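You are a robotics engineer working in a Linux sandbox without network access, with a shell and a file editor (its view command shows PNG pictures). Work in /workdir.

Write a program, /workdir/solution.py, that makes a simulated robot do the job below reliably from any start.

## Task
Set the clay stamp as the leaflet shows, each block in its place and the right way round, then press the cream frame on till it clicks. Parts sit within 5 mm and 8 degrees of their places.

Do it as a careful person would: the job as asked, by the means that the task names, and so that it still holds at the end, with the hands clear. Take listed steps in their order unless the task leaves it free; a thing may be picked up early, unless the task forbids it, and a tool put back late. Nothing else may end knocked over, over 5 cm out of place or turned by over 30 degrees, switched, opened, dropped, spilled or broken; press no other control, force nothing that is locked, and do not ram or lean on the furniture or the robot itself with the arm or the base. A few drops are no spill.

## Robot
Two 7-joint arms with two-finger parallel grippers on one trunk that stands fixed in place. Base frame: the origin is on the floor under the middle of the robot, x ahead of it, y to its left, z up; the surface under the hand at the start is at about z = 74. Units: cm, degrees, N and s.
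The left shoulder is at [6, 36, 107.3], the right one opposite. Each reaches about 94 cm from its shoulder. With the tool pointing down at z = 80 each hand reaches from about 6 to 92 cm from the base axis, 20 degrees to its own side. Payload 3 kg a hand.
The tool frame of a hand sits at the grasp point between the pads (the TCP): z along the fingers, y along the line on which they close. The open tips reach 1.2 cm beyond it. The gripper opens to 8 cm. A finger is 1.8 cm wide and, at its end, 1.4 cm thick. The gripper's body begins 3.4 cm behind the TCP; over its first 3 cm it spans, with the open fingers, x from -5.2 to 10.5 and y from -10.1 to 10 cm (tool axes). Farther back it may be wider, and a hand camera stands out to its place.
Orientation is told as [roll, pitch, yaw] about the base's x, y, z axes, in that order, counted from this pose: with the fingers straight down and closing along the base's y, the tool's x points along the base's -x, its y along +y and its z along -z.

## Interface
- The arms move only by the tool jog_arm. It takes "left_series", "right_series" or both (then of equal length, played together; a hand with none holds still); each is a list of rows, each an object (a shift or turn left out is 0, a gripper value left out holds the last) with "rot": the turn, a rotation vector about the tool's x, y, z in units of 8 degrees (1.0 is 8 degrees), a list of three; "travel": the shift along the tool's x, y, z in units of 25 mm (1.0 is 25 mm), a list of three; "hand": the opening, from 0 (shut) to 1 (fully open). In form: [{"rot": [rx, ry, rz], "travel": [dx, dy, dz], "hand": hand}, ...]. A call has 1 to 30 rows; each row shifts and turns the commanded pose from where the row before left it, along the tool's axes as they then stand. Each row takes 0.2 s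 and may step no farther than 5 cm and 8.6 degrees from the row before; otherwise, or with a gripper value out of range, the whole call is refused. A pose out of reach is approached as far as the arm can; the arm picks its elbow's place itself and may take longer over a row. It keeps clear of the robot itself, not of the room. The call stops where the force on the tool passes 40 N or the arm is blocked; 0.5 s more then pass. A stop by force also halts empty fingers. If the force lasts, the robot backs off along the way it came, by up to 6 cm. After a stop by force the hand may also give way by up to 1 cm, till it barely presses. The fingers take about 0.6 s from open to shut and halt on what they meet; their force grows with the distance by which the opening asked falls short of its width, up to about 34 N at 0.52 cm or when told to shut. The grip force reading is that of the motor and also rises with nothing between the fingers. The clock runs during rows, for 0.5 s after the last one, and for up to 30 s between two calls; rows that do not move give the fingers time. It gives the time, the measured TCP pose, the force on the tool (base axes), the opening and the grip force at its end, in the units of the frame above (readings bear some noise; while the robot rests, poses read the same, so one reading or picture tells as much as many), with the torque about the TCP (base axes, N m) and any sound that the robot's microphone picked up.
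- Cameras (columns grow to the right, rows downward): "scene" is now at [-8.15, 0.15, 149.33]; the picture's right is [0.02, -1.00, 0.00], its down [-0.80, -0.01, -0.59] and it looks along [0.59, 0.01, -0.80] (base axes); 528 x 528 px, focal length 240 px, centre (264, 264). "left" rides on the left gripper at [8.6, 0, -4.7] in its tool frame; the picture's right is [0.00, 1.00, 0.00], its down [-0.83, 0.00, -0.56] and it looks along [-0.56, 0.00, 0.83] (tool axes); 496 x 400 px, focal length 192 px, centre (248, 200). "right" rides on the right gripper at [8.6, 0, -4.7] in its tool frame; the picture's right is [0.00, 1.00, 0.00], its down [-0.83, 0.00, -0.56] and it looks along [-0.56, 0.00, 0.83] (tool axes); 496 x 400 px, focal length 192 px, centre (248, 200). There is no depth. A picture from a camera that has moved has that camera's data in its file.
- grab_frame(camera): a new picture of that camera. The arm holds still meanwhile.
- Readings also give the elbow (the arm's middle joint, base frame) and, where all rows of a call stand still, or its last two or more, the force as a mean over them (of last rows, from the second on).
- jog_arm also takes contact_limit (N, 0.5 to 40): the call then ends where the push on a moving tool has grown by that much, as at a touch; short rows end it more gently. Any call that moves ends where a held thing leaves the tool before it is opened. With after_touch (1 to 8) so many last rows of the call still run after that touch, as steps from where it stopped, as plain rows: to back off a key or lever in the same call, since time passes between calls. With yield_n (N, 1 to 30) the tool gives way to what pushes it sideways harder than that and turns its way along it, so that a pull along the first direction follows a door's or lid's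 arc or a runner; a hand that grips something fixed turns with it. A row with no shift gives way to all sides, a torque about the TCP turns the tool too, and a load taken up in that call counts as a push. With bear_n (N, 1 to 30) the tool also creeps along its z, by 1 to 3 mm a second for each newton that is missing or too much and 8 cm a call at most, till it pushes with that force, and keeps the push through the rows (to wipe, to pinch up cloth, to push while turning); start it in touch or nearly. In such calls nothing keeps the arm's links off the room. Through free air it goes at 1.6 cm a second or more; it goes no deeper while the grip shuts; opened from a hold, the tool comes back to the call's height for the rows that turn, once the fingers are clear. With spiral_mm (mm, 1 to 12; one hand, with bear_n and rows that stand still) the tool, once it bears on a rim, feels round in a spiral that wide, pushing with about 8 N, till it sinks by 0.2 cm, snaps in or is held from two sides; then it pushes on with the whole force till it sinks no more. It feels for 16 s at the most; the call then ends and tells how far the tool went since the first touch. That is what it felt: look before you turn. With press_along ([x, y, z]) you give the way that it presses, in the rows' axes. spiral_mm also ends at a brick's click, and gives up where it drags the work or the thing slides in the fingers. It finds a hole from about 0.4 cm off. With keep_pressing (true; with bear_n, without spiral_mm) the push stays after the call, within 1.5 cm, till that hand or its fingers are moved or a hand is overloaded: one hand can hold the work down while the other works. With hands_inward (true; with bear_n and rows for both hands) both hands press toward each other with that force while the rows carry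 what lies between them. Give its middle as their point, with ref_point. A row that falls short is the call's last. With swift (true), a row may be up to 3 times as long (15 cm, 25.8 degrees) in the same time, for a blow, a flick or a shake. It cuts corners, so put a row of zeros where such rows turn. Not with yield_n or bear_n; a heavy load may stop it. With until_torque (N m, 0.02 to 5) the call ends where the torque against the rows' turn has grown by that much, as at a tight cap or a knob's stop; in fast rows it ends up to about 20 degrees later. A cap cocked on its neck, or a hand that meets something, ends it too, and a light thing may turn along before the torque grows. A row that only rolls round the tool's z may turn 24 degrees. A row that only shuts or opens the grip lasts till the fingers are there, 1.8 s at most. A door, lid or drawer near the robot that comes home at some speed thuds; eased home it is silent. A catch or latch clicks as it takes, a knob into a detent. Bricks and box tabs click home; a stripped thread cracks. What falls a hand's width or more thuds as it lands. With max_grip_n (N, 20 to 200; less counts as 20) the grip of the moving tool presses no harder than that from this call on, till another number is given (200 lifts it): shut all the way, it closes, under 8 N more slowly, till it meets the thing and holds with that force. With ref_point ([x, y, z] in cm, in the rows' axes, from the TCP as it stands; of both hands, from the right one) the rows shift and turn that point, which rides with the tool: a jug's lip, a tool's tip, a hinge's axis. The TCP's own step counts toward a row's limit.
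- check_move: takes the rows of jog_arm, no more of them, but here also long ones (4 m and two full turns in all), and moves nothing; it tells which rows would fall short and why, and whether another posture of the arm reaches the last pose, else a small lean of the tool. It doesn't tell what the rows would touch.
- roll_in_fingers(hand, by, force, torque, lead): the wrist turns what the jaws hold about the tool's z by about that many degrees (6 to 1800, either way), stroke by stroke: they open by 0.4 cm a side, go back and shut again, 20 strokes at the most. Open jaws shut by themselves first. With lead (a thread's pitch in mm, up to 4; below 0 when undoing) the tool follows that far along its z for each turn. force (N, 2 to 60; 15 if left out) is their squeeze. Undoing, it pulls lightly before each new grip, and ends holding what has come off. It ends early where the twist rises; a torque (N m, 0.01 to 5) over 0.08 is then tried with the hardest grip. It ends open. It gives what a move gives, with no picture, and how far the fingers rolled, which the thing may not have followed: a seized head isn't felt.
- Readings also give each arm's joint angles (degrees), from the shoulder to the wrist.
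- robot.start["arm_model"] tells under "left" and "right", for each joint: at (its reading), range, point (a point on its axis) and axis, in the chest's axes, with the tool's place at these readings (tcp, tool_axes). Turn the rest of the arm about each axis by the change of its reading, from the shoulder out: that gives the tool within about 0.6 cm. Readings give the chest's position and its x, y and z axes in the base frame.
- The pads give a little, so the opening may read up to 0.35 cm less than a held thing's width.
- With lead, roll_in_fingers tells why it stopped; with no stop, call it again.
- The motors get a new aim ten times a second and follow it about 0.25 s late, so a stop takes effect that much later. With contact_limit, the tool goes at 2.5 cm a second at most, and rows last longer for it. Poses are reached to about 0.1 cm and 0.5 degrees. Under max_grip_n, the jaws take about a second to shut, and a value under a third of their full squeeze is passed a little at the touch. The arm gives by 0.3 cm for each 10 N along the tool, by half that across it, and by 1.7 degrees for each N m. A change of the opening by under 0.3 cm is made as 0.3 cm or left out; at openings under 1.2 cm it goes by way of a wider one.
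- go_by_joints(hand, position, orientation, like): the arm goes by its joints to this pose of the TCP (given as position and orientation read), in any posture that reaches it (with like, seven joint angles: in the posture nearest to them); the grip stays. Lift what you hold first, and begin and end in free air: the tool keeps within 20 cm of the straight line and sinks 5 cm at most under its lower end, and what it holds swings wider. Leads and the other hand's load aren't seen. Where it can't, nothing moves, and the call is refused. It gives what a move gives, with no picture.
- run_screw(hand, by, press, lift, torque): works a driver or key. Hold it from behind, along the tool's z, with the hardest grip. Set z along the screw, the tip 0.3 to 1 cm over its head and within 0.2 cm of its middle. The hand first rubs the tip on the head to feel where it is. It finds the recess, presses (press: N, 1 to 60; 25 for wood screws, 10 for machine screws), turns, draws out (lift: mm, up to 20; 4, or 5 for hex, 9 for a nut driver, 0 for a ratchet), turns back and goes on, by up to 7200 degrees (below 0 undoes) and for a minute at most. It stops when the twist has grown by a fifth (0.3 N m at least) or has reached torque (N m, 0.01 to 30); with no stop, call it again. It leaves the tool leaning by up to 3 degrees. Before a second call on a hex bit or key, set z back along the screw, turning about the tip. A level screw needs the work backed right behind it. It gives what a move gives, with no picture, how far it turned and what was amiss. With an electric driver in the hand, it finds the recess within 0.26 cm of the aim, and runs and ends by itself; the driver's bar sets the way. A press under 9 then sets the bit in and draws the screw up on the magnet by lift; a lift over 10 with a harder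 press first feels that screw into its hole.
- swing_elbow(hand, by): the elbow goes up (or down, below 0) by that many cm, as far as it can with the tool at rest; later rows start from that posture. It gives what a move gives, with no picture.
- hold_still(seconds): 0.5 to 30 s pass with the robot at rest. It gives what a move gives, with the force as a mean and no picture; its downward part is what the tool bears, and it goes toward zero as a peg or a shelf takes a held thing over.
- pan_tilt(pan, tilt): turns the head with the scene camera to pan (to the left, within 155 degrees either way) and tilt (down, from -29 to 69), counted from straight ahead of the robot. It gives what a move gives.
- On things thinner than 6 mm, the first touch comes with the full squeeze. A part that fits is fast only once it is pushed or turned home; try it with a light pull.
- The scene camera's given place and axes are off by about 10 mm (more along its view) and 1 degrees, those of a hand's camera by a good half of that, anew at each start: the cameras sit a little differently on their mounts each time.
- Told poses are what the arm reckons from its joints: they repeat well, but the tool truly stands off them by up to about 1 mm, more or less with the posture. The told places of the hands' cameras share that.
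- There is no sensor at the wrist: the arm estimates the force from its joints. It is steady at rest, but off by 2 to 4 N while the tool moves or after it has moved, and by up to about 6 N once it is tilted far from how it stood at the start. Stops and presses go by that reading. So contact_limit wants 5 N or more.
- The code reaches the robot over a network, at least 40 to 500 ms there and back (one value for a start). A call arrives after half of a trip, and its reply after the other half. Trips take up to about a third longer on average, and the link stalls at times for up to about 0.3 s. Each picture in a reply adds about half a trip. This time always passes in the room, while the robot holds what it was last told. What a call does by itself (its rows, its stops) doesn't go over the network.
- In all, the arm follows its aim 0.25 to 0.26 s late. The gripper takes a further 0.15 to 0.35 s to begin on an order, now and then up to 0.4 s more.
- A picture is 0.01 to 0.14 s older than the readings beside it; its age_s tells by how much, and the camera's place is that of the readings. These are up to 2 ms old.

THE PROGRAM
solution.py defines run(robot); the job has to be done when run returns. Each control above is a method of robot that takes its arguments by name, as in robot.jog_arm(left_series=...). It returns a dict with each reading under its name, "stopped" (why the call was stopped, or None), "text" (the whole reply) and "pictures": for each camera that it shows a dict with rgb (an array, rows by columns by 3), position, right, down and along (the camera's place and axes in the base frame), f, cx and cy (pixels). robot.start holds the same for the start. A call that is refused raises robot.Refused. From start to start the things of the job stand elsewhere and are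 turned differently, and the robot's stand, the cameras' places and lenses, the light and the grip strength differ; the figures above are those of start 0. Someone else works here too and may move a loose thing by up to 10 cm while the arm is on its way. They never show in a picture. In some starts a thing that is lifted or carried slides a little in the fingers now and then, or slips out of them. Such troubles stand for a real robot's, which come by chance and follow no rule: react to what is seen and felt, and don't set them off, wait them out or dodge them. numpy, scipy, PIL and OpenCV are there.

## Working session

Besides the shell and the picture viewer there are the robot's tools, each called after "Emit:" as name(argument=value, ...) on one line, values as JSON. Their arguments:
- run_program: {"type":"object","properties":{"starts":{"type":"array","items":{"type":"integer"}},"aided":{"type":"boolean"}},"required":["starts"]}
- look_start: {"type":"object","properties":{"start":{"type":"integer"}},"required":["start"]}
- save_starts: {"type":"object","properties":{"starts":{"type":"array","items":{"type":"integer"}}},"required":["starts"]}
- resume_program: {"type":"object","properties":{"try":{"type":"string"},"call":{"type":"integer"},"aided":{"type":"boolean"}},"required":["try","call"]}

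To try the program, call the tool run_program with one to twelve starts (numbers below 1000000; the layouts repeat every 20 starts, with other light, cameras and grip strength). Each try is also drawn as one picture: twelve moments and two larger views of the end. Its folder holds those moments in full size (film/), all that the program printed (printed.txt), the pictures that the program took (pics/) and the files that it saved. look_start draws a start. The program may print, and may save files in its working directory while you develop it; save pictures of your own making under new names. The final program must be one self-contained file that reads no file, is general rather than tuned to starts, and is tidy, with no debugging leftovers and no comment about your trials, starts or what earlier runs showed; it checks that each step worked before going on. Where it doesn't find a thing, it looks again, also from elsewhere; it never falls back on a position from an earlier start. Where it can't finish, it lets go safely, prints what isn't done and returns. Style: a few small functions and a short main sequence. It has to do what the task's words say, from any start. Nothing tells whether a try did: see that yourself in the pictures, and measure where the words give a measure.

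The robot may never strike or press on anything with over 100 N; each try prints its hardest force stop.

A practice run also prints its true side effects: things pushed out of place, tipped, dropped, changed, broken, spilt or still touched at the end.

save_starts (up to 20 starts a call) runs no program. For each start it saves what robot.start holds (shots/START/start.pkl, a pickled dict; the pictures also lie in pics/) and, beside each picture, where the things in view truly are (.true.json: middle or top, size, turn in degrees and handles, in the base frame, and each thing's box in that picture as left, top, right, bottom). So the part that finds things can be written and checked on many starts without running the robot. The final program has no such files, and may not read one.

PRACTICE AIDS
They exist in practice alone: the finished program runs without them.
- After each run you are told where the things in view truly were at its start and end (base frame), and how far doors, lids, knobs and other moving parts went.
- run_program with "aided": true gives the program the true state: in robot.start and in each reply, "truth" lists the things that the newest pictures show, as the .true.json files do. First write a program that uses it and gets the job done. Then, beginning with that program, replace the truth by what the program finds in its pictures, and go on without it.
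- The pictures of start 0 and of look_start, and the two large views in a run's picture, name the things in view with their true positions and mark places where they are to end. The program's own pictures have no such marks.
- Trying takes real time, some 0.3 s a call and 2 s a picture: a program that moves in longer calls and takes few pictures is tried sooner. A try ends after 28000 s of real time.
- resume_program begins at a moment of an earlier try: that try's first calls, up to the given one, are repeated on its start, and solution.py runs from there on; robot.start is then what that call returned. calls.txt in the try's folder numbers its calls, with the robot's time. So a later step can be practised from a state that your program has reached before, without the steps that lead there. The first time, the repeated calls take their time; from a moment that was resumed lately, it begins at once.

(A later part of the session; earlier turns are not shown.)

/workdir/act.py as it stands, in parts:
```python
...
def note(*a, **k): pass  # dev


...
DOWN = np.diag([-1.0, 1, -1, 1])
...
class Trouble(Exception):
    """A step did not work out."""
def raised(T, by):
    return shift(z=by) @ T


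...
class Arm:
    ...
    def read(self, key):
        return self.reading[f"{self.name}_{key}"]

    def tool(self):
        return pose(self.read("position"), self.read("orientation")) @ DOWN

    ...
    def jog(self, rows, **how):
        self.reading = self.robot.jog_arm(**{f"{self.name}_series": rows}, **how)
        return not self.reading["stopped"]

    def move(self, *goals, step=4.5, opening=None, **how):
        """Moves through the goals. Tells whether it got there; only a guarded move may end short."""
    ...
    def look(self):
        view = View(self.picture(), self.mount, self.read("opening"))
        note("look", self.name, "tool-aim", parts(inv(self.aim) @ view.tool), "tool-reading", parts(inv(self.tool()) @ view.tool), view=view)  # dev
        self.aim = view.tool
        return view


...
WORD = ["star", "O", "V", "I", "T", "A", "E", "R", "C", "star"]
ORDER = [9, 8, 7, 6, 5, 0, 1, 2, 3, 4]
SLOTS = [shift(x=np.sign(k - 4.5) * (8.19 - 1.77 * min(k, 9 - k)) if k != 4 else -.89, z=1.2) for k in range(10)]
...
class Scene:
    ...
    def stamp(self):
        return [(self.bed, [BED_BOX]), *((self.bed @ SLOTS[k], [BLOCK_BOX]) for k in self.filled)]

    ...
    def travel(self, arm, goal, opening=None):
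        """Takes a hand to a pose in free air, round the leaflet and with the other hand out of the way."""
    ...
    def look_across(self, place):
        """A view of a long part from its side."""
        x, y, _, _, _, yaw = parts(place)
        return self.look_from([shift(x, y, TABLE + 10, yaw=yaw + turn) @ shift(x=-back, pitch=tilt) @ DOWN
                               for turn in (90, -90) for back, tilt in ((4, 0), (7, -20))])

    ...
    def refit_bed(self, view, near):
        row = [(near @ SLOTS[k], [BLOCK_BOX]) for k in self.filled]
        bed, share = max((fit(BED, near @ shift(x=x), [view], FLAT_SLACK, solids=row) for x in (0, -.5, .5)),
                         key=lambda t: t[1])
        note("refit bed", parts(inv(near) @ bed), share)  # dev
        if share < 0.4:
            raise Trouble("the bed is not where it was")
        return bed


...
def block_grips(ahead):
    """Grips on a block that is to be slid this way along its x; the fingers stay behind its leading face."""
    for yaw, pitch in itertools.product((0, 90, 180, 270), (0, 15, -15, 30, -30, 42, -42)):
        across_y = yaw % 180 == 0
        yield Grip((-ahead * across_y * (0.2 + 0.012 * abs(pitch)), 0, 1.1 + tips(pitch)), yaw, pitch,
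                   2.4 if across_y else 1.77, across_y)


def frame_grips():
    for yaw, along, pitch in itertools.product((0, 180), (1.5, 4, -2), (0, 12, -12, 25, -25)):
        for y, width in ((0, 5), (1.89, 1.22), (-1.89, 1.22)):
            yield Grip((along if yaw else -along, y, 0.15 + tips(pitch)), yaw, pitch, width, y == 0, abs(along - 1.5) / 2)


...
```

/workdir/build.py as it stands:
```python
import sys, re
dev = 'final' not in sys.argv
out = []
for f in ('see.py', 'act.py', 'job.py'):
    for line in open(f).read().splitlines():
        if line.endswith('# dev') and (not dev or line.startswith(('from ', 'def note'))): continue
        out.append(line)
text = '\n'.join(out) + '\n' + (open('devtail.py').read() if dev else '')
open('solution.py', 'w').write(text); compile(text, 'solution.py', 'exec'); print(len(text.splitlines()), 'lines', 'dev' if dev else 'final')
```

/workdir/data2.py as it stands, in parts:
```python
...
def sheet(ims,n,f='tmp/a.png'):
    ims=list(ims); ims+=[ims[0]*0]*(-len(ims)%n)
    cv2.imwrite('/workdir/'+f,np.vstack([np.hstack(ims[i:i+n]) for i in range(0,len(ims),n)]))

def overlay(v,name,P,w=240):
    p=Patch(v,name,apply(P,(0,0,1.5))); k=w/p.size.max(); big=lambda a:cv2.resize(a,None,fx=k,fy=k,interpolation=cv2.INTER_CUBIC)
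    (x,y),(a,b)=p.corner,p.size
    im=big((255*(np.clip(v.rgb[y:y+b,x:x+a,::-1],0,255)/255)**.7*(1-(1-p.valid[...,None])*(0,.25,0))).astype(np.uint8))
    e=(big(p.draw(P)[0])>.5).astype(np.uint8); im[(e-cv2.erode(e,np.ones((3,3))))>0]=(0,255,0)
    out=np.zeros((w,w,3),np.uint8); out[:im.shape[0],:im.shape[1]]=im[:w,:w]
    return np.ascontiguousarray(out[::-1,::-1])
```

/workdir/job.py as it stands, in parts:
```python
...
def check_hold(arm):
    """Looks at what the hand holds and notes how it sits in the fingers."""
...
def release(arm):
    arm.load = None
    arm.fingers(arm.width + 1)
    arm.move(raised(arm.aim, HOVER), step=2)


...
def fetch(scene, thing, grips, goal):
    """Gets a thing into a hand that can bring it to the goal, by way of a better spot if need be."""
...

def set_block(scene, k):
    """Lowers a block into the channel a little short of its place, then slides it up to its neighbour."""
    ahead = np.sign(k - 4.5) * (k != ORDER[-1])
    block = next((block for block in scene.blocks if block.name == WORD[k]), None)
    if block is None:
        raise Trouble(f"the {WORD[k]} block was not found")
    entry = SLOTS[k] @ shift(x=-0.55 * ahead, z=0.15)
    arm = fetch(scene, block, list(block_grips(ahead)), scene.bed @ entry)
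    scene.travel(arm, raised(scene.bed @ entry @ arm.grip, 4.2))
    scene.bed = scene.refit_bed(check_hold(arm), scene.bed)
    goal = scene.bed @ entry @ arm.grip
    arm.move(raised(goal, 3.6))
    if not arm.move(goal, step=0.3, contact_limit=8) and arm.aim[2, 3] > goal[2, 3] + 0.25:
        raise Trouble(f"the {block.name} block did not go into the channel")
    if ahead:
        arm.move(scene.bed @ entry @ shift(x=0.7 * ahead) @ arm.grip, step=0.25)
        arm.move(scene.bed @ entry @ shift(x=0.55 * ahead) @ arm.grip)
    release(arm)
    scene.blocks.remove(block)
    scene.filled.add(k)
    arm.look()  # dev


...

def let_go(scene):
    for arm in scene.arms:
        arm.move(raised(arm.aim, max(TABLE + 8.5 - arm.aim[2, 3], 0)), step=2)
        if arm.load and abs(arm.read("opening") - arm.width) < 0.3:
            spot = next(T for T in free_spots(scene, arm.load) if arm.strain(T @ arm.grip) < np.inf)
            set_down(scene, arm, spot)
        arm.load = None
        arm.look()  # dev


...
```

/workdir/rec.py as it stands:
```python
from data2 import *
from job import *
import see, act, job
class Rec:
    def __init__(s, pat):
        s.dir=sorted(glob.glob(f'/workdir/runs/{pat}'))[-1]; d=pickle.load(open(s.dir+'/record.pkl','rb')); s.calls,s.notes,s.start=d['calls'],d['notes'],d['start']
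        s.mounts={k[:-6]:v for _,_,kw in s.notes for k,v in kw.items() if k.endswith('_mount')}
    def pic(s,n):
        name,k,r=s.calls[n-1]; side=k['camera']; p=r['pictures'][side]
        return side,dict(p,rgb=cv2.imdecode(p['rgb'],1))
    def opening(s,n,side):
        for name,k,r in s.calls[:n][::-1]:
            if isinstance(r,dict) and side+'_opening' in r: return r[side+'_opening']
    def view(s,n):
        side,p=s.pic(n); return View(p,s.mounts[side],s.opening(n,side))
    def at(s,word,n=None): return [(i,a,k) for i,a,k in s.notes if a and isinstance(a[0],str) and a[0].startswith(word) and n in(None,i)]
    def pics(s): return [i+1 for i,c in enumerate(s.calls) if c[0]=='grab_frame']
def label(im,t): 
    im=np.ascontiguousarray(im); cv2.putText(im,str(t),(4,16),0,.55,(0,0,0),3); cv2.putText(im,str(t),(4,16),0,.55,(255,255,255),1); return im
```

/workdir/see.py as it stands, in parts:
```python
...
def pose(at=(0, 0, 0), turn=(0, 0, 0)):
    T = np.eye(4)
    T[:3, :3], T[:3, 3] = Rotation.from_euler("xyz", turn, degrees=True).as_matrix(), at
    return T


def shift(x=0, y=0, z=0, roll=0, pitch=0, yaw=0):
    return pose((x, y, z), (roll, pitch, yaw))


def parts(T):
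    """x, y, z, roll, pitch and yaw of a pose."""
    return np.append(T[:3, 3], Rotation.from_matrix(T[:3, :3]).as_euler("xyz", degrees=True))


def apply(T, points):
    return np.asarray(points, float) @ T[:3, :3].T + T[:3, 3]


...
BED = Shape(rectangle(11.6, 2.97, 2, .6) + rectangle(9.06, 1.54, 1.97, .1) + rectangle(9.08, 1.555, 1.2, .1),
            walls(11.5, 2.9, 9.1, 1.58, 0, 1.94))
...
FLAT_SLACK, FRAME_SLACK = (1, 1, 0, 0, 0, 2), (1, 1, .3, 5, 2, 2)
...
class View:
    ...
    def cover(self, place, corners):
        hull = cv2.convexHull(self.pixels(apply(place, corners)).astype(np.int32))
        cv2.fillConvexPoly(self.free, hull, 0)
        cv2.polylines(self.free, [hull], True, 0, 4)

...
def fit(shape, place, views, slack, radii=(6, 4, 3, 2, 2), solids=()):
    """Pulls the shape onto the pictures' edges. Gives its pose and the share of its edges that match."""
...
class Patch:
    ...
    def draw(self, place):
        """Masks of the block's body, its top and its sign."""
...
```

```bash
cd /workdir && cut -c1-200 runs/009_start13/log.txt | grep -v '^\[[0-9]*\] locate' | sed -n 15,125p | sed 's/\[[-0-9., ]*\] None None//'
```

```text
[16] bed [ 51.6    1.66  74.     0.     0.   101.48] frame [66.41  1.89 75.31  0.43 -0.07 69.34]
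[16] blocks star [ 64.4   18.06 152.43] star [ 48.19 -28.03  90.33] C [ 45.89 -34.75 -22.28] R [43.31 14.71  7.27] E [ 63.51 -30.69  40.04] A [ 60.22  31.63 -96.38] O [43.8  35.48 40.04] V [ 53.99 -28
[16] plan star left [ -0.2   0.    2.3   0.    0.  180. ] direct
[17] move right [ 40. -42. 100.   0.   0.   0.] err [ 0.1  -0.1   0.08 -0.5   0.1   0.2 ] F [0.3, 1.3, 0.8] 8.00 
[18] move left [ 64.57  17.97  81.9    0.     0.   -27.57] err [-0.04  0.03  0.03  0.1   0.2   0.03] F [-1.2, -0.8, 0.9] 3.56 
[19] look left tool-aim [ 0.04  0.1  -0.    0.14  0.04  0.07] tool-reading [ 0.08  0.07 -0.03  0.04 -0.16  0.04]
[19] sight star [ 64.45  18.08 151.91] from [ 64.4   18.06 152.43] 0.80
[19] plan star left [ -0.2   0.    2.3   0.    0.  180. ] direct
[20] move left [ 64.62  17.98  80.4    0.     0.   -28.09] err [-0.05 -0.08  0.04  0.1  -0.1  -0.09] F [-0.8, 0.0, -0.3] 3.56 
[21] move left [ 64.62  17.98  76.3    0.     0.   -28.09] err [-0.09 -0.08  0.06  0.1  -0.1  -0.09] F [-0.9, 0.1, 0.6] 3.56 
[22] fingers 2.32 34.40 
[23] move left [ 64.62  17.98  81.9    0.     0.   -28.09] err [-0.02 -0.11  0.07  0.1   0.   -0.09] F [-1.0, 0.5, -0.1] 2.32 
[24] move left [ 50.12   8.95  81.85   0.     0.   -78.52] err [-0.17 -0.01  0.06 -0.1   0.1  -0.52] F [-1.0, 0.3, -0.3] 2.32 
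[25] look left tool-aim [-0.07 -0.04 -0.02 -0.07  0.07 -0.47] tool-reading [ 0.1  -0.02 -0.08  0.03 -0.03  0.05]
[25] hold star [-0.07  0.   -0.06 -0.   -0.43  0.  ] 0.37
[25] refit bed [ 0.    0.09  0.    0.    0.   -0.44] 0.57
[26] move left [ 50.07   9.03  81.31   0.    -0.43 -78.96] err [-0.08  0.07  0.11  0.    0.03  0.04] F [-0.4, -0.3, 1.6] 2.32 
[27] move left [ 50.07   9.03  77.71   0.    -0.43 -78.96] err [-0.09  0.05  0.07  0.1   0.03  0.04] F [-0.6, -0.1, -0.2] 2.32 
[28] move left [ 49.94   9.72  77.71   0.    -0.43 -78.96] err [-0.33  0.07  0.04  0.   -0.17  0.04] F [-0.3, -3.4, -0.7] 2.32 
[29] move left [ 49.96   9.57  77.71   0.    -0.43 -78.96] err [-0.18  0.07  0.04  0.   -0.07  0.04] F [-0.5, -2.5, -0.3] 2.32 
[30] fingers 3.33 0.20 
[31] move left [ 49.96   9.57  83.31   0.    -0.43 -78.96] err [-0.07 -0.02  0.11  0.   -0.17  0.54] F [-0.8, 0.5, -0.4] 3.33 
[32] look left tool-aim [ 0.05 -0.03  0.05  0.02 -0.11  0.58] tool-reading [ 0.11 -0.01 -0.06  0.01  0.06  0.04]
[32] plan C right [-0.2  0.   2.3  0.   0.   0. ] direct
[33] move left [ 40.  42. 100.  -0.   0.   0.] err [ 0.15 -0.17 -0.06 -0.1  -0.2  -0.4 ] F [-0.3, 1.1, -0.5] 8.00 
[34] move right [ 45.7  -34.67  81.9    0.     0.   -22.28] err [ 0.09 -0.06  0.08 -0.2   0.1   0.02] F [0.3, 0.6, 1.9] 3.59 
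[35] look right tool-aim [ 0.06 -0.02  0.02 -0.09  0.01  0.11] tool-reading [-0.02  0.04 -0.06  0.11 -0.09  0.08]
[35] sight C [ 45.87 -34.94 -22.73] from [ 45.89 -34.75 -22.28] 0.93
[35] plan C right [-0.2  0.   2.3  0.   0.   0. ] direct
[36] move right [ 45.69 -34.87  80.4    0.     0.   -22.73] err [-0.08 -0.03 -0.02 -0.1   0.    0.07] F [0.1, -0.1, 2.0] 3.59 
[37] move right [ 45.69 -34.87  76.3    0.     0.   -22.73] err [-0.07  0.02  0.04 -0.1   0.    0.07] F [0.3, 0.4, 1.8] 3.59 
[38] fingers 2.32 34.10 
[39] move right [ 45.69 -34.87  81.9    0.     0.   -22.73] err [-0.02 -0.02  0.06 -0.1   0.    0.07] F [1.8, 0.4, 0.1] 2.32 
[40] move right [ 50.42   7.21  81.85   0.     0.   101.04] err [-0.01  0.05 -0.08  0.3   0.    0.04] F [-1.3, -0.8, -0.4] 2.32 
[41] look right tool-aim [-0.01  0.02 -0.04  0.33  0.03  0.16] tool-reading [ 0.01 -0.03  0.04  0.03  0.04  0.12]
[41] hold C [-0.09 -0.   -0.04  0.    0.95  0.  ] 0.68
[41] refit bed [ 0.   -0.15  0.    0.    0.    0.27] 0.72
[42] move right [ 50.54   7.28  81.29   0.    -0.95 101.31] err [-0.01  0.08  0.04 -0.1  -0.05 -0.19] F [-0.5, 0.1, 1.4] 2.32 
[43] move right [ 50.54   7.28  77.69   0.    -0.95 101.31] err [-0.01  0.01 -0.02 -0.1  -0.05 -0.09] F [-1.2, 0.3, 1.9] 2.32 
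[44] move right [ 50.4    7.97  77.69   0.    -0.95 101.31] err [ 0.03  0.06 -0.01 -0.1   0.05 -0.09] F [1.8, -1.3, 0.1] 2.32 
[45] move right [ 50.43   7.82  77.69   0.    -0.95 101.31] err [-0.01  0.01 -0.03 -0.1  -0.15 -0.19] F [0.3, 0.5, -0.1] 2.32 
[46] fingers 3.33 0.00 
[47] move right [ 50.43   7.82  83.29   0.    -0.95 101.31] err [-0.03  0.03 -0.01 -0.1  -0.15 -0.09] F [0.3, 1.0, -0.7] 3.33 
[48] look right tool-aim [-0.03 -0.03 -0.04 -0.12 -0.09 -0.06] tool-reading [-0.   -0.06 -0.03 -0.02  0.06  0.03]
[48] plan R right [-0.2  0.   2.3  0.   0.   0. ] direct
[49] move right [ 40. -42. 100.   0.   0.   0.] err [-0.18 -0.03 -0.09 -0.3  -0.1  -0.3 ] F [0.4, 2.1, -0.3] 3.33 
[50] straighten [0.4, -31.6, -10.9, 160.4, -7.5, 50.9, -4.1] [-0.01  0.02  0.    0.2  -0.2   0.  ]
[51] move right [43.11 14.68 81.9   0.    0.    7.27] err [ 0.06  0.02 -0.03 -0.1   0.   -0.13] F [0.6, -0.4, 0.9] 3.63 
[52] look right tool-aim [ 0.02  0.01 -0.02  0.01  0.02  0.03] tool-reading [-0.04 -0.02  0.01  0.11  0.02  0.16]
[52] sight R [43.55 14.16  9.15] from [43.31 14.71  7.27] 0.86
[52] plan R right [-0.2  0.   2.3  0.   0.   0. ] direct
[53] move right [43.36 14.13 80.4   0.    0.    9.15] err [-0.01  0.03 -0.07 -0.1  -0.1  -0.05] F [-1.1, 0.7, 1.3] 3.63 
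[54] move right [43.36 14.13 76.3   0.    0.    9.15] err [-0.03  0.01 -0.06  0.    0.   -0.05] F [0.9, 1.0, 2.2] 3.63 
[55] fingers 2.32 34.20 
[56] move right [43.36 14.13 81.9   0.    0.    9.15] err [-0.02 -0.01  0.02  0.    0.   -0.05] F [1.8, -0.3, 0.0] 2.32 
[57] move right [ 50.9    5.5   81.85   0.     0.   101.31] err [-0.01 -0.02 -0.08 -0.1   0.1   0.31] F [-0.8, 0.2, 0.5] 2.32 
[58] look right tool-aim [ 0.03 -0.06 -0.06 -0.05  0.14  0.42] tool-reading [ 0.04 -0.04  0.02  0.05  0.03  0.11]
[58] hold R [-0.09  0.   -0.04 -0.    1.98  0.  ] 0.62
[58] refit bed [-0.5   0.02  0.    0.    0.   -0.06] 0.70
[59] move right [ 50.98   5.01  81.28   0.    -1.98 101.25] err [-0.04  0.07 -0.05 -0.01 -0.22 -0.25] F [-0.7, 0.3, 1.2] 2.32 
[60] move right [ 50.98   5.01  77.68   0.    -1.98 101.25] err [-0.05 -0.01 -0.03 -0.01 -0.22 -0.25] F [-0.8, 1.1, 1.5] 2.32 
[61] move right [ 50.84   5.7   77.68   0.    -1.98 101.25] err [-0.01  0.01  0.02 -0.01 -0.22 -0.25] F [1.1, 0.2, 0.4] 2.32 
[62] move right [ 50.87   5.55  77.68   0.    -1.98 101.25] err [-0.07  0.03  0.03 -0.01 -0.22 -0.25] F [1.5, 0.8, 0.2] 2.32 
[63] fingers 3.33 0.10 
[64] move right [ 50.87   5.55  83.28   0.    -1.98 101.25] err [ 0.06  0.01  0.02 -0.01 -0.22 -0.15] F [-0.2, 1.0, 0.5] 3.33 
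[65] look right tool-aim [ 0.04 -0.03  0.02 -0.02 -0.2  -0.13] tool-reading [-0.02 -0.04  0.   -0.01  0.01  0.02]
[65] plan E right [-0.2  0.   2.3  0.   0.   0. ] direct
[66] move right [ 63.35 -30.82  81.9    0.     0.    40.04] err [-0.21 -0.   -0.08 -0.1  -0.2  -0.16] F [-0.8, 1.1, 2.5] 3.63 
[67] look right tool-aim [-0.18 -0.1  -0.01 -0.04 -0.14 -0.14] tool-reading [ 0.03 -0.09  0.07  0.06  0.06  0.02]
[67] sight E [ 63.34 -30.62  39.67] from [ 63.51 -30.69  40.04] 0.78
[67] plan E right [-0.2  0.   2.3  0.   0.   0. ] direct
[68] move right [ 63.18 -30.75  80.4    0.     0.    39.67] err [ 0.02  0.06 -0.05  0.   -0.1  -0.13] F [0.9, -0.5, 2.5] 3.63 
[69] move right [ 63.18 -30.75  76.3    0.     0.    39.67] err [-0.01  0.07 -0.04 -0.   -0.1  -0.13] F [0.0, 0.4, 1.4] 3.63 
[70] fingers 2.32 34.60 
[71] move right [ 63.18 -30.75  81.9    0.     0.    39.67] err [ 0.03  0.1  -0.05 -0.   -0.1  -0.13] F [0.9, -0.2, -0.3] 2.32 
[72] move right [ 51.33   3.27  81.85   0.     0.   101.25] err [-0.06  0.15  0.11 -0.1   0.1  -0.25] F [0.0, -0.4, -0.2] 2.32 
[73] look right tool-aim [-0.11  0.14  0.05 -0.08  0.07 -0.01] tool-reading [-0.05 -0.   -0.06  0.02 -0.03  0.24]
[73] hold E [-0.12  0.   -0.11 -0.    5.3  -0.  ] 0.47
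[73] refit bed [-0.5   0.    0.    0.    0.    0.07] 0.68
[74] move right [ 51.44   2.68  81.35  -0.    -5.3  101.32] err [ 0.07 -0.06 -0.03 -0.01  0.1  -0.08] F [0.5, 0.7, 1.2] 2.32 
[75] move right [ 51.44   2.68  77.75  -0.    -5.3  101.32] err [ 0.06  0.    0.05 -0.11  0.1  -0.08] F [-0.3, 0.6, 1.5] 2.32 
[76] move right [ 51.3    3.36  77.75  -0.    -5.3  101.32] err [ 0.13 -0.01  0.08 -0.11  0.2  -0.08] F [-2.6, -2.8, 1.1] 2.32 
[77] move right [ 51.33   3.22  77.75  -0.    -5.3  101.32] err [ 0.08 -0.01  0.05 -0.11  0.1  -0.08] F [-0.7, -0.9, 0.9] 2.32 
[78] fingers 3.33 0.10 
[79] move right [ 51.33   3.22  83.35  -0.    -5.3  101.32] err [ 0.04 -0.01  0.04 -0.01  0.1  -0.08] F [0.9, 1.6, -1.8] 3.33 
[80] look right tool-aim [ 0.06 -0.07  0.07 -0.05  0.13 -0.01] tool-reading [ 0.02 -0.05  0.03 -0.04  0.03  0.07]
[80] plan A left [ -0.2   0.    2.3   0.    0.  180. ] direct
[81] move right [ 40. -42. 100.   0.   0.  -0.] err [-0.01 -0.08  0.06 -0.3  -0.2  -0.3 ] F [0.2, 1.6, 1.7] 8.00 
[82] straighten [0.4, -31.5, -11.0, 160.2, -7.3, 51.1, -4.6] [-0.03  0.01 -0.01  0.    0.   -0.3 ]
[83] move left [60.24 31.83 81.9   0.    0.   83.62] err [ 0.03 -0.02  0.07 -0.1  -0.3  -0.68] F [-1.2, -0.1, 0.4] 3.59 
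[84] look left tool-aim [-0.01  0.03  0.02 -0.04 -0.31 -0.37] tool-reading [-0.04  0.05 -0.05  0.06 -0.01  0.31]
[84] sight A [ 60.28  31.66 -97.24] from [ 60.22  31.63 -96.38] 0.82
[84] plan A left [ -0.2   0.    2.3   0.    0.  180. ] direct
[85] move left [60.3  31.86 80.4   0.    0.   82.76] err [0.12 0.   0.07 0.   0.2  0.26] F [-0.1, 0.7, 0.5] 3.59 
[86] move left [60.3  31.86 76.3   0.    0.   82.76] err [ 0.14 -0.02  0.01  0.    0.2   0.16] F [-0.9, -1.0, -0.3] 3.59 
[87] fingers 2.32 34.80 
[88] move left [60.3  31.86 81.9   0.    0.   82.76] err [0.05 0.01 0.1  0.   0.2  0.16] F [-0.4, -0.2, -0.2] 2.32 
[89] move left [ 51.77   1.04  81.85   0.     0.   -78.68] err [-0.14 -0.06 -0.13 -0.1  -0.3   0.12] F [-0.3, 1.0, 0.6] 2.32 
[90] look left tool-aim [-0.01 -0.11 -0.17 -0.07 -0.25  0.11] tool-reading [ 0.14 -0.05 -0.04  0.03  0.05 -0.01]
[90] hold A [-0.01 -0.    0.05 -0.   -2.84 -0.  ] 0.52
[90] refit bed [ 0.    0.17  0.    0.    0.   -0.54] 0.55
[91] move left [ 51.58   1.13  81.21  -0.    -2.84 -79.22] err [-0.03  0.06  0.1  -0.01 -0.06 -0.22] F [0.2, 0.3, 0.0] 2.32 
[92] move left [ 51.58   1.13  77.61  -0.    -2.84 -79.22] err [-0.12  0.03  0.07 -0.01 -0.06 -0.22] F [-2.4, 0.6, 1.1] 2.32 
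[93] move left [ 51.45   1.81  77.61  -0.    -2.84 -79.22] err [-0.12  0.05  0.09 -0.01  0.04 -0.22] F [-0.6, 0.0, -0.1] 2.32 
[94] move left [ 51.48   1.67  77.61  -0.    -2.84 -79.22] err [-0.12  0.04  0.09 -0.01 -0.06 -0.22] F [0.2, 0.0, -0.4] 2.32 
[95] fingers 3.33 0.10 
[96] move left [ 51.48   1.67  83.21  -0.    -2.84 -79.22] err [-0.1   0.09  0.12 -0.01 -0.06 -0.22] F [-0.1, -0.4, -0.8] 3.33 
[97] look left tool-aim [-0.02  0.03  0.   -0.03 -0.03 -0.12] tool-reading [ 0.08 -0.06 -0.12 -0.02  0.02  0.11]
[97] plan star right [0.2 0.  2.3 0.  0.  0. ] direct
[98] move left [ 40.  42. 100.   0.   0.   0.] err [-0.17 -0.08  0.07 -0.1   0.    0.3 ] F [0.5, -0.3, 0.5] 7.98 
[99] straighten [-9.9, -31.0, -0.1, 160.2, 0.0, 50.8, -10.1] [-0.03 -0.01 -0.06  0.1   0.    0.1 ]
```

```bash
cd /workdir && cat > v6.py <<'EOF'
from rec import *
def holds(r):
    out=[]
    for n,a,k in r.at('hold'):
        plan=[b for i,b,_ in r.at('plan') if i<n][-1]; G=shift(*plan[3])@DOWN
        out.append((n,a[1],G,a[2],a[3]))
    return out
if __name__=='__main__':
    r=Rec(sys.argv[1]); ims=[]
    for n,name,G,d,m in holds(r):
        if name=='frame': continue
        v=r.view(n); P=v.tool@inv(G); ims.append(label(overlay(v,name,P,300),f'{n} {d[[0,2,4]]} {m:.2f}'))
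    sheet(ims[:20],5)
EOF
python v6.py 009_start13
```

```text
(no output)
```

View /workdir/tmp/a.png

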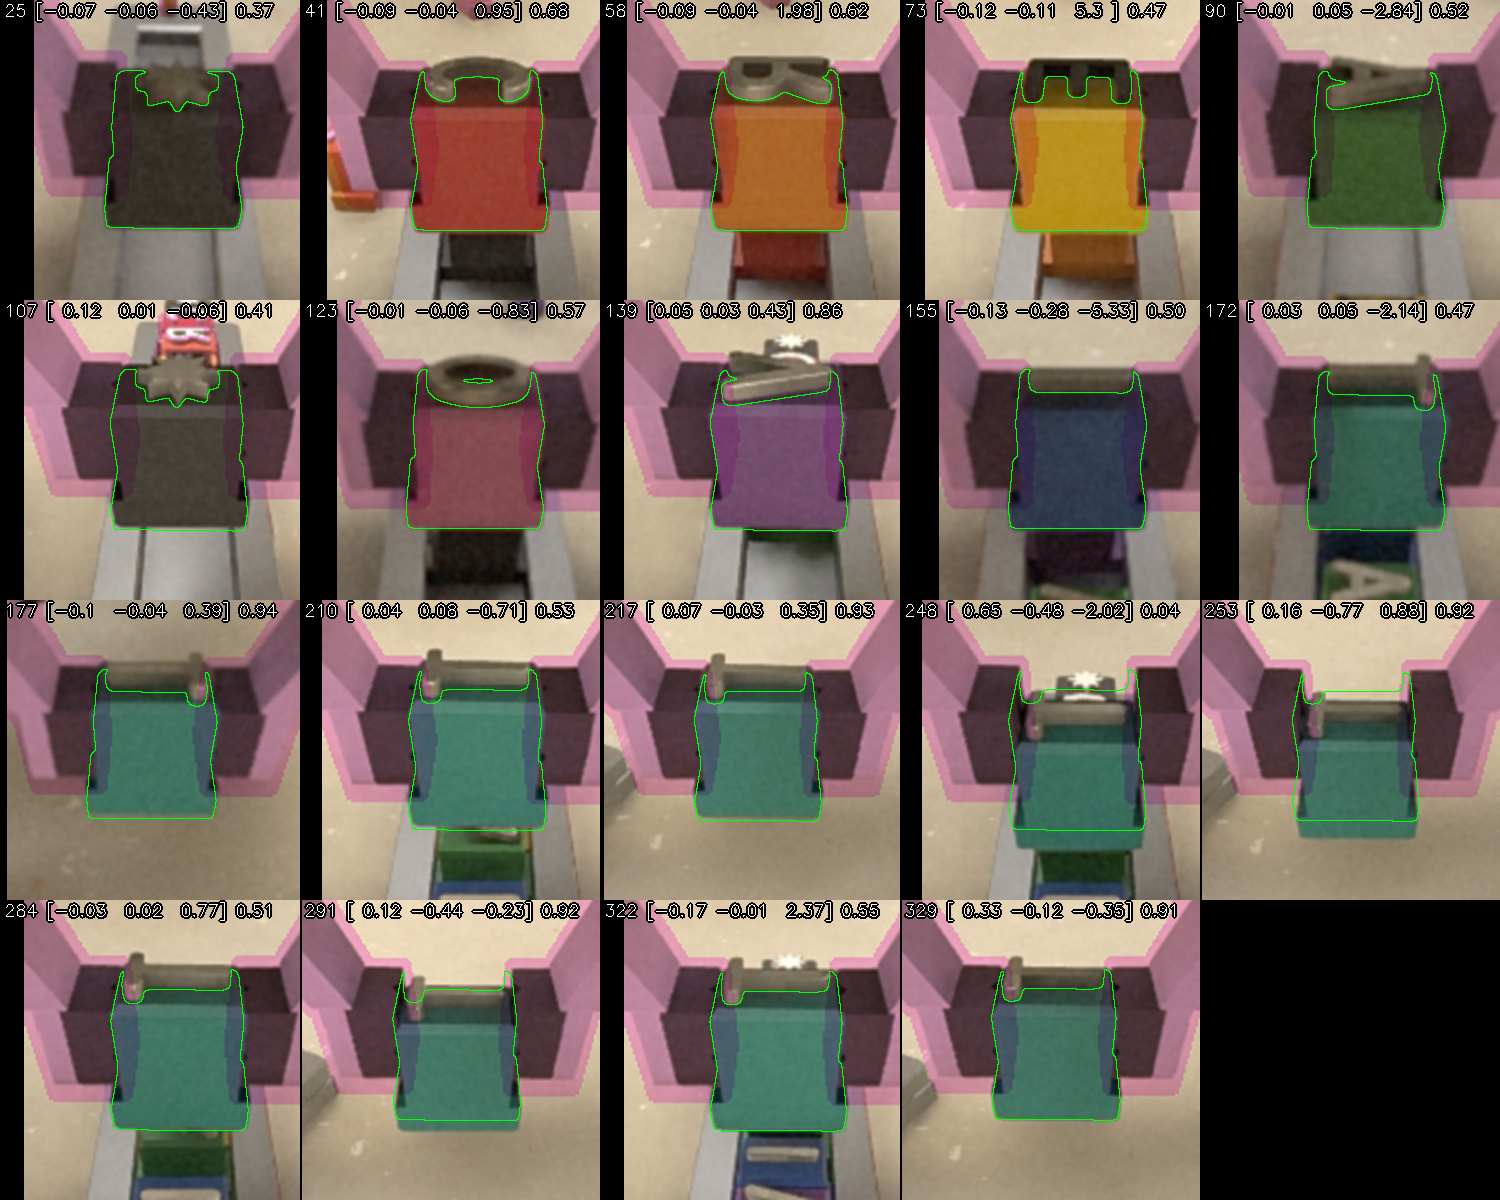

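```bash
cd /workdir && python - <<'EOF'
s=open('job.py').read()
a=s.index('def set_block'); b=s.index('def let_go')
s=s[:a]+'''def lower_in(scene, arm, seat, short):
    """Lowers the load to a pose on the bed, after one look at both from beside it. It may stop this much short."""
    for _ in range(3):
        T = seat @ arm.grip
        toward_camera, side = np.sign(T[0, 0]), np.sign(apply(inv(scene.bed), arm.shoulder)[1])
        back = toward_camera * max(3 - toward_camera * T[0, 3], 0)
        scene.travel(arm, scene.bed @ shift(back, 7 * side, 4.2) @ T)
        scene.bed = scene.refit_bed(check_hold(arm), scene.bed)
        goal = scene.bed @ seat @ arm.grip
        arm.move(raised(goal, 4.2), raised(goal, 3.8), step=3)
        aim, view = arm.aim, arm.look()  # dev
        arm.aim = aim  # dev
        view.cover(view.tool @ inv(arm.grip), arm.load.box)  # dev
        note("again", parts(inv(scene.bed) @ fit(BED, scene.bed, [view], FLAT_SLACK, solids=scene.stamp()[1:])[0]))  # dev
        arm.move(goal, step=0.3, contact_limit=8)
        if arm.aim[2, 3] < goal[2, 3] + short:
            return
        arm.move(raised(arm.aim, goal[2, 3] + 4.5 - arm.aim[2, 3]), step=2)
    raise Trouble(f"the {arm.load.name} did not go in")


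def set_block(scene, k):
    """Lowers a block into the channel a little short of its place, then slides it up to its neighbour."""
    ahead = np.sign(k - 4.5) * (k != ORDER[-1])
    block = next((block for block in scene.blocks if block.name == WORD[k]), None)
    if block is None:
        raise Trouble(f"the {WORD[k]} block was not found")
    entry = SLOTS[k] @ shift(x=-0.55 * ahead, z=0.15)
    arm = fetch(scene, block, list(block_grips(ahead)), scene.bed @ entry)
    lower_in(scene, arm, entry, 0.3)
    if ahead:
        arm.move(pose(1.05 * ahead * scene.bed[:3, 0]) @ arm.aim, step=0.11, contact_limit=5)
        note("slid", k, parts(inv(scene.bed @ SLOTS[k]) @ arm.tool() @ inv(arm.grip)))  # dev
    release(arm)
    scene.blocks.remove(block)
    scene.filled.add(k)
    arm.look()  # dev


def set_frame(scene):
    """Lowers the frame over the blocks on to the pins and presses it home."""
    seat = shift(z=2)
    arm = fetch(scene, scene.frame, list(frame_grips()), scene.bed @ seat)
    lower_in(scene, arm, seat, 0.9)
    arm.look()  # dev
    arm.jog([{}] * 15, bear_n=30)
    note("press", arm.reading["text"], parts(inv(scene.bed @ seat) @ arm.tool() @ inv(arm.grip)))  # dev
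    arm.aim = arm.tool()
    arm.look()  # dev
    release(arm)
    scene.look_across(scene.bed)  # dev


'''+s[b:]
open('job.py','w').write(s)
s=open('act.py').read()
s=s.replace('''fit(BED, near @ shift(x=x), [view], FLAT_SLACK, solids=row) for x in (0, -.5, .5)),
                         key=lambda t: t[1])''','''XX''')
s=s.replace('''max((XX''','''fit(BED, near, [view], FLAT_SLACK, (8, 6, 4, 3, 2, 2), row)''')
open('act.py','w').write(s)
EOF
grep -n "def refit_bed" -A8 act.py; python build.py
```

```text
227:    def refit_bed(self, view, near):
228-        row = [(near @ SLOTS[k], [BLOCK_BOX]) for k in self.filled]
229-        bed, share = fit(BED, near, [view], FLAT_SLACK, (8, 6, 4, 3, 2, 2), row)
230-        note("refit bed", parts(inv(near) @ bed), share)  # dev
231-        if share < 0.4:
232-            raise Trouble("the bed is not where it was")
233-        return bed
234-
235-
913 lines dev
```

Emit:
run_program(starts=[13,0])

```text
start 13: the program ran to its end; ended at 643 s after 401 calls; force stops 0; side effects: none; picture: runs/010_start13/film.png
truly, at the start (base frame, cm): steel stamp bed middle [51.5, 1.7, 75.6], turned 101.0 degrees; star block middle [64.4, 18.0, 75.6], turned -28.0 degrees; letter block middle [45.8, -34.9, 75.6], turned -23.0 degrees; letter block middle [43.4, 14.2, 75.6], turned 8.0 degrees; letter block middle [63.2, -30.7, 75.6], turned 40.0 degrees; letter block middle [60.3, 31.5, 75.6], turned -97.0 degrees; letter block middle [42.4, -7.8, 75.6], turned -55.0 degrees; letter block middle [61.1, 25.1, 75.6], turned 151.0 degrees; letter block middle [53.8, -28.9, 75.6], turned 15.0 degrees; letter block middle [43.9, 35.3, 75.6], turned -140.0 degrees; star block middle [48.1, -28.2, 75.6],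 turned -90.0 degrees; keeper frame middle [66.5, 1.7, 75.8], turned -111.0 degrees; frame rest middle [66.5, 1.7, 74.6], turned -111.0 degrees; stamp leaflet middle [89.6, -11.7, 87.3], turned -80.0 degrees
truly, at the end (base frame, cm): steel stamp bed middle [51.5, 1.7, 75.6], turned 101.0 degrees; star block middle [50.0, 9.7, 76.8], turned -79.0 degrees; letter block middle [50.3, 7.9, 76.8], turned 102.0 degrees; letter block middle [50.7, 6.1, 76.8], turned 101.0 degrees; letter block middle [51.0, 4.4, 76.8], turned 102.0 degrees; letter block middle [51.4, 2.7, 76.8], turned 102.0 degrees; letter block middle [51.7, 0.9, 76.8], turned 102.0 degrees; letter block middle [52.0, -1.1, 76.8], turned 100.0 degrees; letter block middle [52.4, -2.8, 76.8], turned 101.0 degrees; letter block middle [52.7, -4.6, 76.8], turned 101.0 degrees; star block middle [53.1, -6.3, 76.8], turned -79.0 degrees; keeper frame middle [65.8, 8.1, 75.3], turned -112.0 degrees; small clay petal middle [62.8, 67.8, 77.5], turned -90.0 degrees; clay candle seat middle [69.7, 65.2, 76.1], turned -90.0 degrees; spacer tube middle [51.5, -80.8, 81.5], turned -90.0 degrees
stopped in row 4 (right hand): the held thing left the tool; the commanded pose is now the measured one
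the A did not go in
the T did not go in
the bed is not where it was
found no grip to place the frame with

start 0: the program ran to its end; ended at 445 s after 287 calls; force stops 0; side effects: none; picture: runs/010_start0/film.png
truly, at the start (base frame, cm): steel stamp bed middle [50.1, -12.9, 75.6], turned -161.0 degrees; star block middle [61.3, 2.9, 75.6], turned -64.0 degrees; letter block middle [74.5, -45.2, 75.6], turned -86.0 degrees; letter block middle [67.9, 0.1, 75.6], turned -34.0 degrees; letter block middle [69.7, -40.0, 75.6], turned 155.0 degrees; letter block middle [84.3, 10.0, 75.6], turned 55.0 degrees; letter block middle [68.1, -24.9, 75.6], turned -99.0 degrees; letter block middle [57.3, -1.2, 75.6], turned -79.0 degrees; letter block middle [75.4, -24.3, 75.6], turned 175.0 degrees; letter block middle [66.7, 25.9, 75.6], turned 10.0 degrees; star block middle [50.9, -28.1, 75.6], turned 94.0 degrees; keeper frame middle [77.6, -6.4, 75.8], turned 80.0 degrees
truly, at the end (base frame, cm): steel stamp bed middle [50.1, -12.9, 75.6], turned -161.0 degrees; star block middle [42.4, -15.6, 76.8], turned -161.0 degrees; letter block middle [44.1, -15.0, 76.8], turned -161.0 degrees; letter block middle [45.8, -14.5, 76.8], turned -161.0 degrees; letter block middle [47.4, -13.9, 76.8], turned -161.0 degrees; letter block middle [49.2, -13.3, 76.8], turned -160.0 degrees; letter block middle [68.1, -24.9, 75.6], turned -99.0 degrees; letter block middle [57.3, -1.2, 75.6], turned -79.0 degrees; letter block middle [75.4, -24.3, 75.6], turned 175.0 degrees; letter block middle [66.2, 24.0, 75.6], turned -170.0 degrees; star block middle [57.9, -10.3, 76.8], turned 19.0 degrees; keeper frame middle [77.6, -6.4, 75.8], turned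 80.0 degrees
the O has shifted in the fingers
the O has shifted in the fingers
the O has shifted in the fingers
the O has shifted in the fingers
the O has shifted in the fingers
```

```bash
cd /workdir && cat > lg.sh <<'EOF'
#!/bin/bash
# usage: lg.sh run [from to]   compact log
f=$(ls -d /workdir/runs/$1 | tail -1)/log.txt
if [ -z "$2" ]; then grep -E '^\[[0-9]+\] (plan|hold|refit|again|slid|TROUBLE|press|sight|cpu|row|Trace)|stopped' $f | sed -E 's/ err .*(stopped in row [0-9]+)[^:]*:(.{22}).*/ \1\2/; s/ +/ /g; s/\[ /[/g' | cut -c1-150
else awk -v a=$2 -v b=$3 '{n=substr($1,2)+0} n>=a && n<=b' $f | grep -v '] look' | sed -E 's/\[[-0-9., ]*\] None None//; s/ +/ /g; s/\[ /[/g' | cut -c1-${4:-230}; fi
EOF
chmod +x lg.sh; ./lg.sh 010_start13 | grep -v -E 'plan|sight [A-Zs]'
```

```text
[16] refit bed [-0.16 -0.15 0. 0. 0. 0.15] 0.75
[25] hold star [-0.07 -0. -0.08 -0. -0.63 -0. ] 0.56
[25] refit bed [0.07 0.01 0. 0. 0. -0.27] 0.66
[27] again [0.09 0.08 0. 0. 0. -0.12]
[29] move left [49.92 10.14 77.73 0. -0.63 -78.84] stopped in row 8 the force on the tool
[29] slid 9 [-0.26 -0.02 0.15 -0.1 0.27 0.14]
[41] hold C [0.08 0. -0.04 -0. -0.32 0. ] 0.82
[41] refit bed [0.08 -0.04 0. 0. 0. 0.1 ] 0.78
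[43] again [0. -0.06 0. 0. 0. 0.04]
[45] move right [50.3 8.33 77.69 0. 0.32 101.26] stopped in row 9 the force on the tool
[45] slid 8 [0.02 0.05 0.11 -0.2 0.08 0.24]
[57] hold R [0.07 0. -0.09 -0. 11.01 0. ] 0.76
[57] refit bed [-0.02 0.02 0. 0. 0. -0.02] 0.72
[59] again [0. -0.07 0. 0. 0. 0.11]
[61] move right [50.72 6.13 77.65 0. -11.01 101.24] stopped in row 10 the force on the tool
[61] slid 7 [0.08 -0.01 0.16 -0.2 0.11 -0.28]
[73] move right [45.31 -2.52 81.85 0. 0. 101.24] stopped in row 4 the held thing left t
[73] TROUBLE stopped in row 4 (right hand): the held thing left the tool; the commanded pose is now the measured one
[93] refit bed [-0.09 -0.09 0. 0. 0. 0.6 ] 0.75
[103] hold E [0.05 0. -0.19 -0. 1.82 -0. ] 0.79
[103] refit bed [-0.01 -0.02 0. 0. 0. -0.44] 0.72
[105] again [0. -0.04 0. 0. 0. 0.07]
[107] move right [51.01 4.66 77.83 0. -1.82 101.25] stopped in row 5 the force on the tool
[107] slid 6 [-0.26 0.04 0.23 0. -0.08 0.15]
[119] hold A [-0.55 0. -0.62 0. 1.64 0. ] 0.51
[119] refit bed [0.19 0.09 0. 0. 0. 0.19] 0.68
[121] again [-0.06 0.05 0. 0. 0. -0.35]
[122] move left [51.32 2.65 78.28 -0. 1.64 -78.55] stopped in row 7 the force on the tool
[125] hold A [0.02 0. 0.02 -0. -0.29 -0. ] 0.58
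[125] refit bed [-0.11 -0. 0. 0. 0. 0.02] 0.68
[127] again [0.05 0.05 0. 0. 0. -0.25]
[128] move left [51.35 2.54 78.26 0. 1.36 -78.54] stopped in row 8 the force on the tool
[131] hold A [-0.02 -0. -0.04 -0. -0.49 0. ] 0.63
[131] refit bed [0.11 -0.01 0. 0. 0. -0.01] 0.70
[133] again [-0.06 0.07 0. 0. 0. -0.38]
[134] move left [51.32 2.7 78.29 -0. 0.87 -78.55] stopped in row 8 the force on the tool
[135] TROUBLE the A did not go in
[138] hold A [0.33 -0. 0.29 0. 0.72 0. ] 0.74
[160] refit bed [-0.14 -0.12 0. 0. 0. 0.12] 0.71
[170] hold A [-0.43 0. -0.44 -0. -8.55 -0. ] 0.65
[170] refit bed [0.19 0.08 0. 0. 0. 0.26] 0.69
[172] again [0. 0.04 0. 0. 0. -0.23]
[174] move left [51.05 4.04 78.02 0. -8.55 -78.56] stopped in row 5 the force on the tool
[174] slid 5 [-0.95 0.07 0.29 -0.3 0.05 -0.4 ]
[187] hold star [0.09 -0. -0.02 -0. 0.44 -0. ] 0.60
[187] refit bed [-0.09 -0.04 0. 0. 0. 0.12] 0.81
[189] again [-0.03 -0.01 0. 0. 0. -0.27]
[191] move right [53.28 -6.67 77.68 0. -0.44 101.57] stopped in row 8 the force on the tool
[191] slid 0 [0.08 0.08 0.3 0.2 -0.16 -0.17]
[203] hold O [-0.04 0. 0.01 -0. -5.92 -0. ] 0.69
[203] refit bed [0.1 0.01 0. 0. 0. -0.02] 0.67
[205] again [0. 0.13 0. 0. 0. -0.18]
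[207] move left [52.82 -4.47 77.6 0. -5.92 -78.45] stopped in row 5 the force on the tool
[207] slid 1 [0.05 0.11 -0. 0.1 0.18 0.14]
[220] hold V [0.11 0. -0.03 -0. 0.58 0. ] 0.92
[220] refit bed [-0.02 -0.04 0. 0. 0. -0.37] 0.70
[222] again [-0.05 -0.03 0. 0. 0. -0.15]
[224] move right [52.56 -3.14 77.68 0. -0.58 101.18] stopped in row 9 the force on the tool
[224] slid 2 [0.04 0.03 0.25 0.3 0.18 0.42]
[236] hold I [-0.32 -0. -0.26 -0. -2.62 0. ] 0.83
[236] refit bed [-0.06 0.12 0. 0. 0. -0.33] 0.73
[238] again [-0. 0. 0. 0. 0. 0.13]
[240] slid 3 [-0.5 -0.06 0.12 0.1 -0.12 0.05]
[251] hold T [-0.36 0. -0.41 -0. -11.94 -0. ] 0.75
[251] refit bed [-0.02 -0.01 0. 0. 0. 0.13] 0.72
[253] again [0. 0.06 0. 0. 0. -0.01]
[254] move left [51.47 1.76 77.92 0. -11.94 -79.03] stopped in row 6 the force on the tool
[257] hold T [-0.12 0. 0.01 0. 2.14 0. ] 0.78
[257] refit bed [0.01 -0.03 0. 0. 0. 0.24] 0.59
[259] again [-0.03 0.08 0. 0. 0. -0.32]
[260] move left [51.49 1.79 77.95 -0. -9.81 -78.79] stopped in row 8 the force on the tool
[263] hold T [0.06 -0. 0.02 -0. -0.67 -0. ] 0.79
[263] refit bed [0. 0.02 0. 0. 0. -0.1 ] 0.66
[265] again [0. 0.06 0. 0. 0. -0.19]
[266] move left [51.48 1.76 77.92 0. -10.47 -78.89] stopped in row 6 the force on the tool
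[267] TROUBLE the T did not go in
[270] hold T [0.31 0. 0.23 0. 8.73 0. ] 0.93
[294] refit bed [-0.1 -0.04 0. 0. 0. 0.31] 0.68
[303] hold T [0.14 0. -0.05 0. 1.57 0. ] 0.91
[303] refit bed [0.13 -0.12 0. 0. 0. 0. ] 0.56
[305] again [0.01 0.05 0. 0. 0. -0.14]
[313] sight frame [66.62 1.74 75.23 -0.44 0.24 69.35] 0.74
[319] hold frame [-0.02 0.01 -0.01 -0.05 -0.12 0.4 ] 0.66
[319] refit bed [-0.05 -0.2 0. 0. 0. -1.21] 0.36
[319] TROUBLE the bed is not where it was
[324] hold frame [0.01 -0.01 -0.04 0.02 -0.19 0.15] 0.61
[326] move right [65.47 6.61 75.46 0.02 0.31 68.8 ] stopped in row 4 the force on the tool
[345] refit bed [-0.12 -0.1 0. 0. 0. 0.43] 0.74
[349] sight frame [65.95 8.06 74.68 -15.67 -0.27 69.24] 0.73
[355] hold frame [0. 0.02 0.09 -0. -0.23 0.12] 0.62
[357] move right [67.25 5.92 75.32 0. 0.23 69.13] stopped in row 4 the force on the tool
[361] sight frame [66.07 7.99 74.83 -16.53 0.78 69.15] 0.72
[367] hold frame [0.03 0. 0.04 -0.3 0.24 0.22] 0.60
[369] move right [67.23 5.95 75.37 -0.3 0.24 68.92] stopped in row 4 the force on the tool
[373] sight frame [66.04 7.96 74.7 17.11 0.32 -110.95] 0.72
[379] hold frame [-0.08 -0.03 0.07 -0.07 0.09 0.18] 0.64
[381] move right [67.23 6.01 75.32 0.07 -0.09 68.88] stopped in row 4 the force on the tool
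[385] sight frame [66.04 8.06 74.86 -16.88 0.53 68.94] 0.74
[391] hold frame [0.01 0. -0.07 -0.3 0.3 0.26] 0.58
[393] move right [67.21 5.94 75.49 -0.3 0.3 68.67] stopped in row 4 the force on the tool
[395] TROUBLE found no grip to place the frame with
[401] cpu 39.52
```

```bash
cd /workdir && cat > v7.py <<'EOF'
from v6 import *
ims=[]
for run,ns in (('010_start13',(57,119,138,170,203,236,251,270,103,187)),('010_start0',None)):
    r=Rec(run); H=holds(r)
    for n,name,G,d,m in (H[-10:] if ns is None else [h for h in H if h[0] in ns]):
        v=r.view(n); P=v.tool@inv(G); ims.append(label(overlay(v,name,P,300),f'{n} {d[[0,2,4]]} {m:.2f}'))
sheet(ims[:20],5)
r=Rec('010_start13'); B=shift(51.5,1.7,74,yaw=101.3)
sheet([label(draw(r.view(n),[(BED,B)],k=1.5,mask=True),n) for n in (119,319)],2,'tmp/b.png')
EOF
python v7.py
```

```text
(no output)
```

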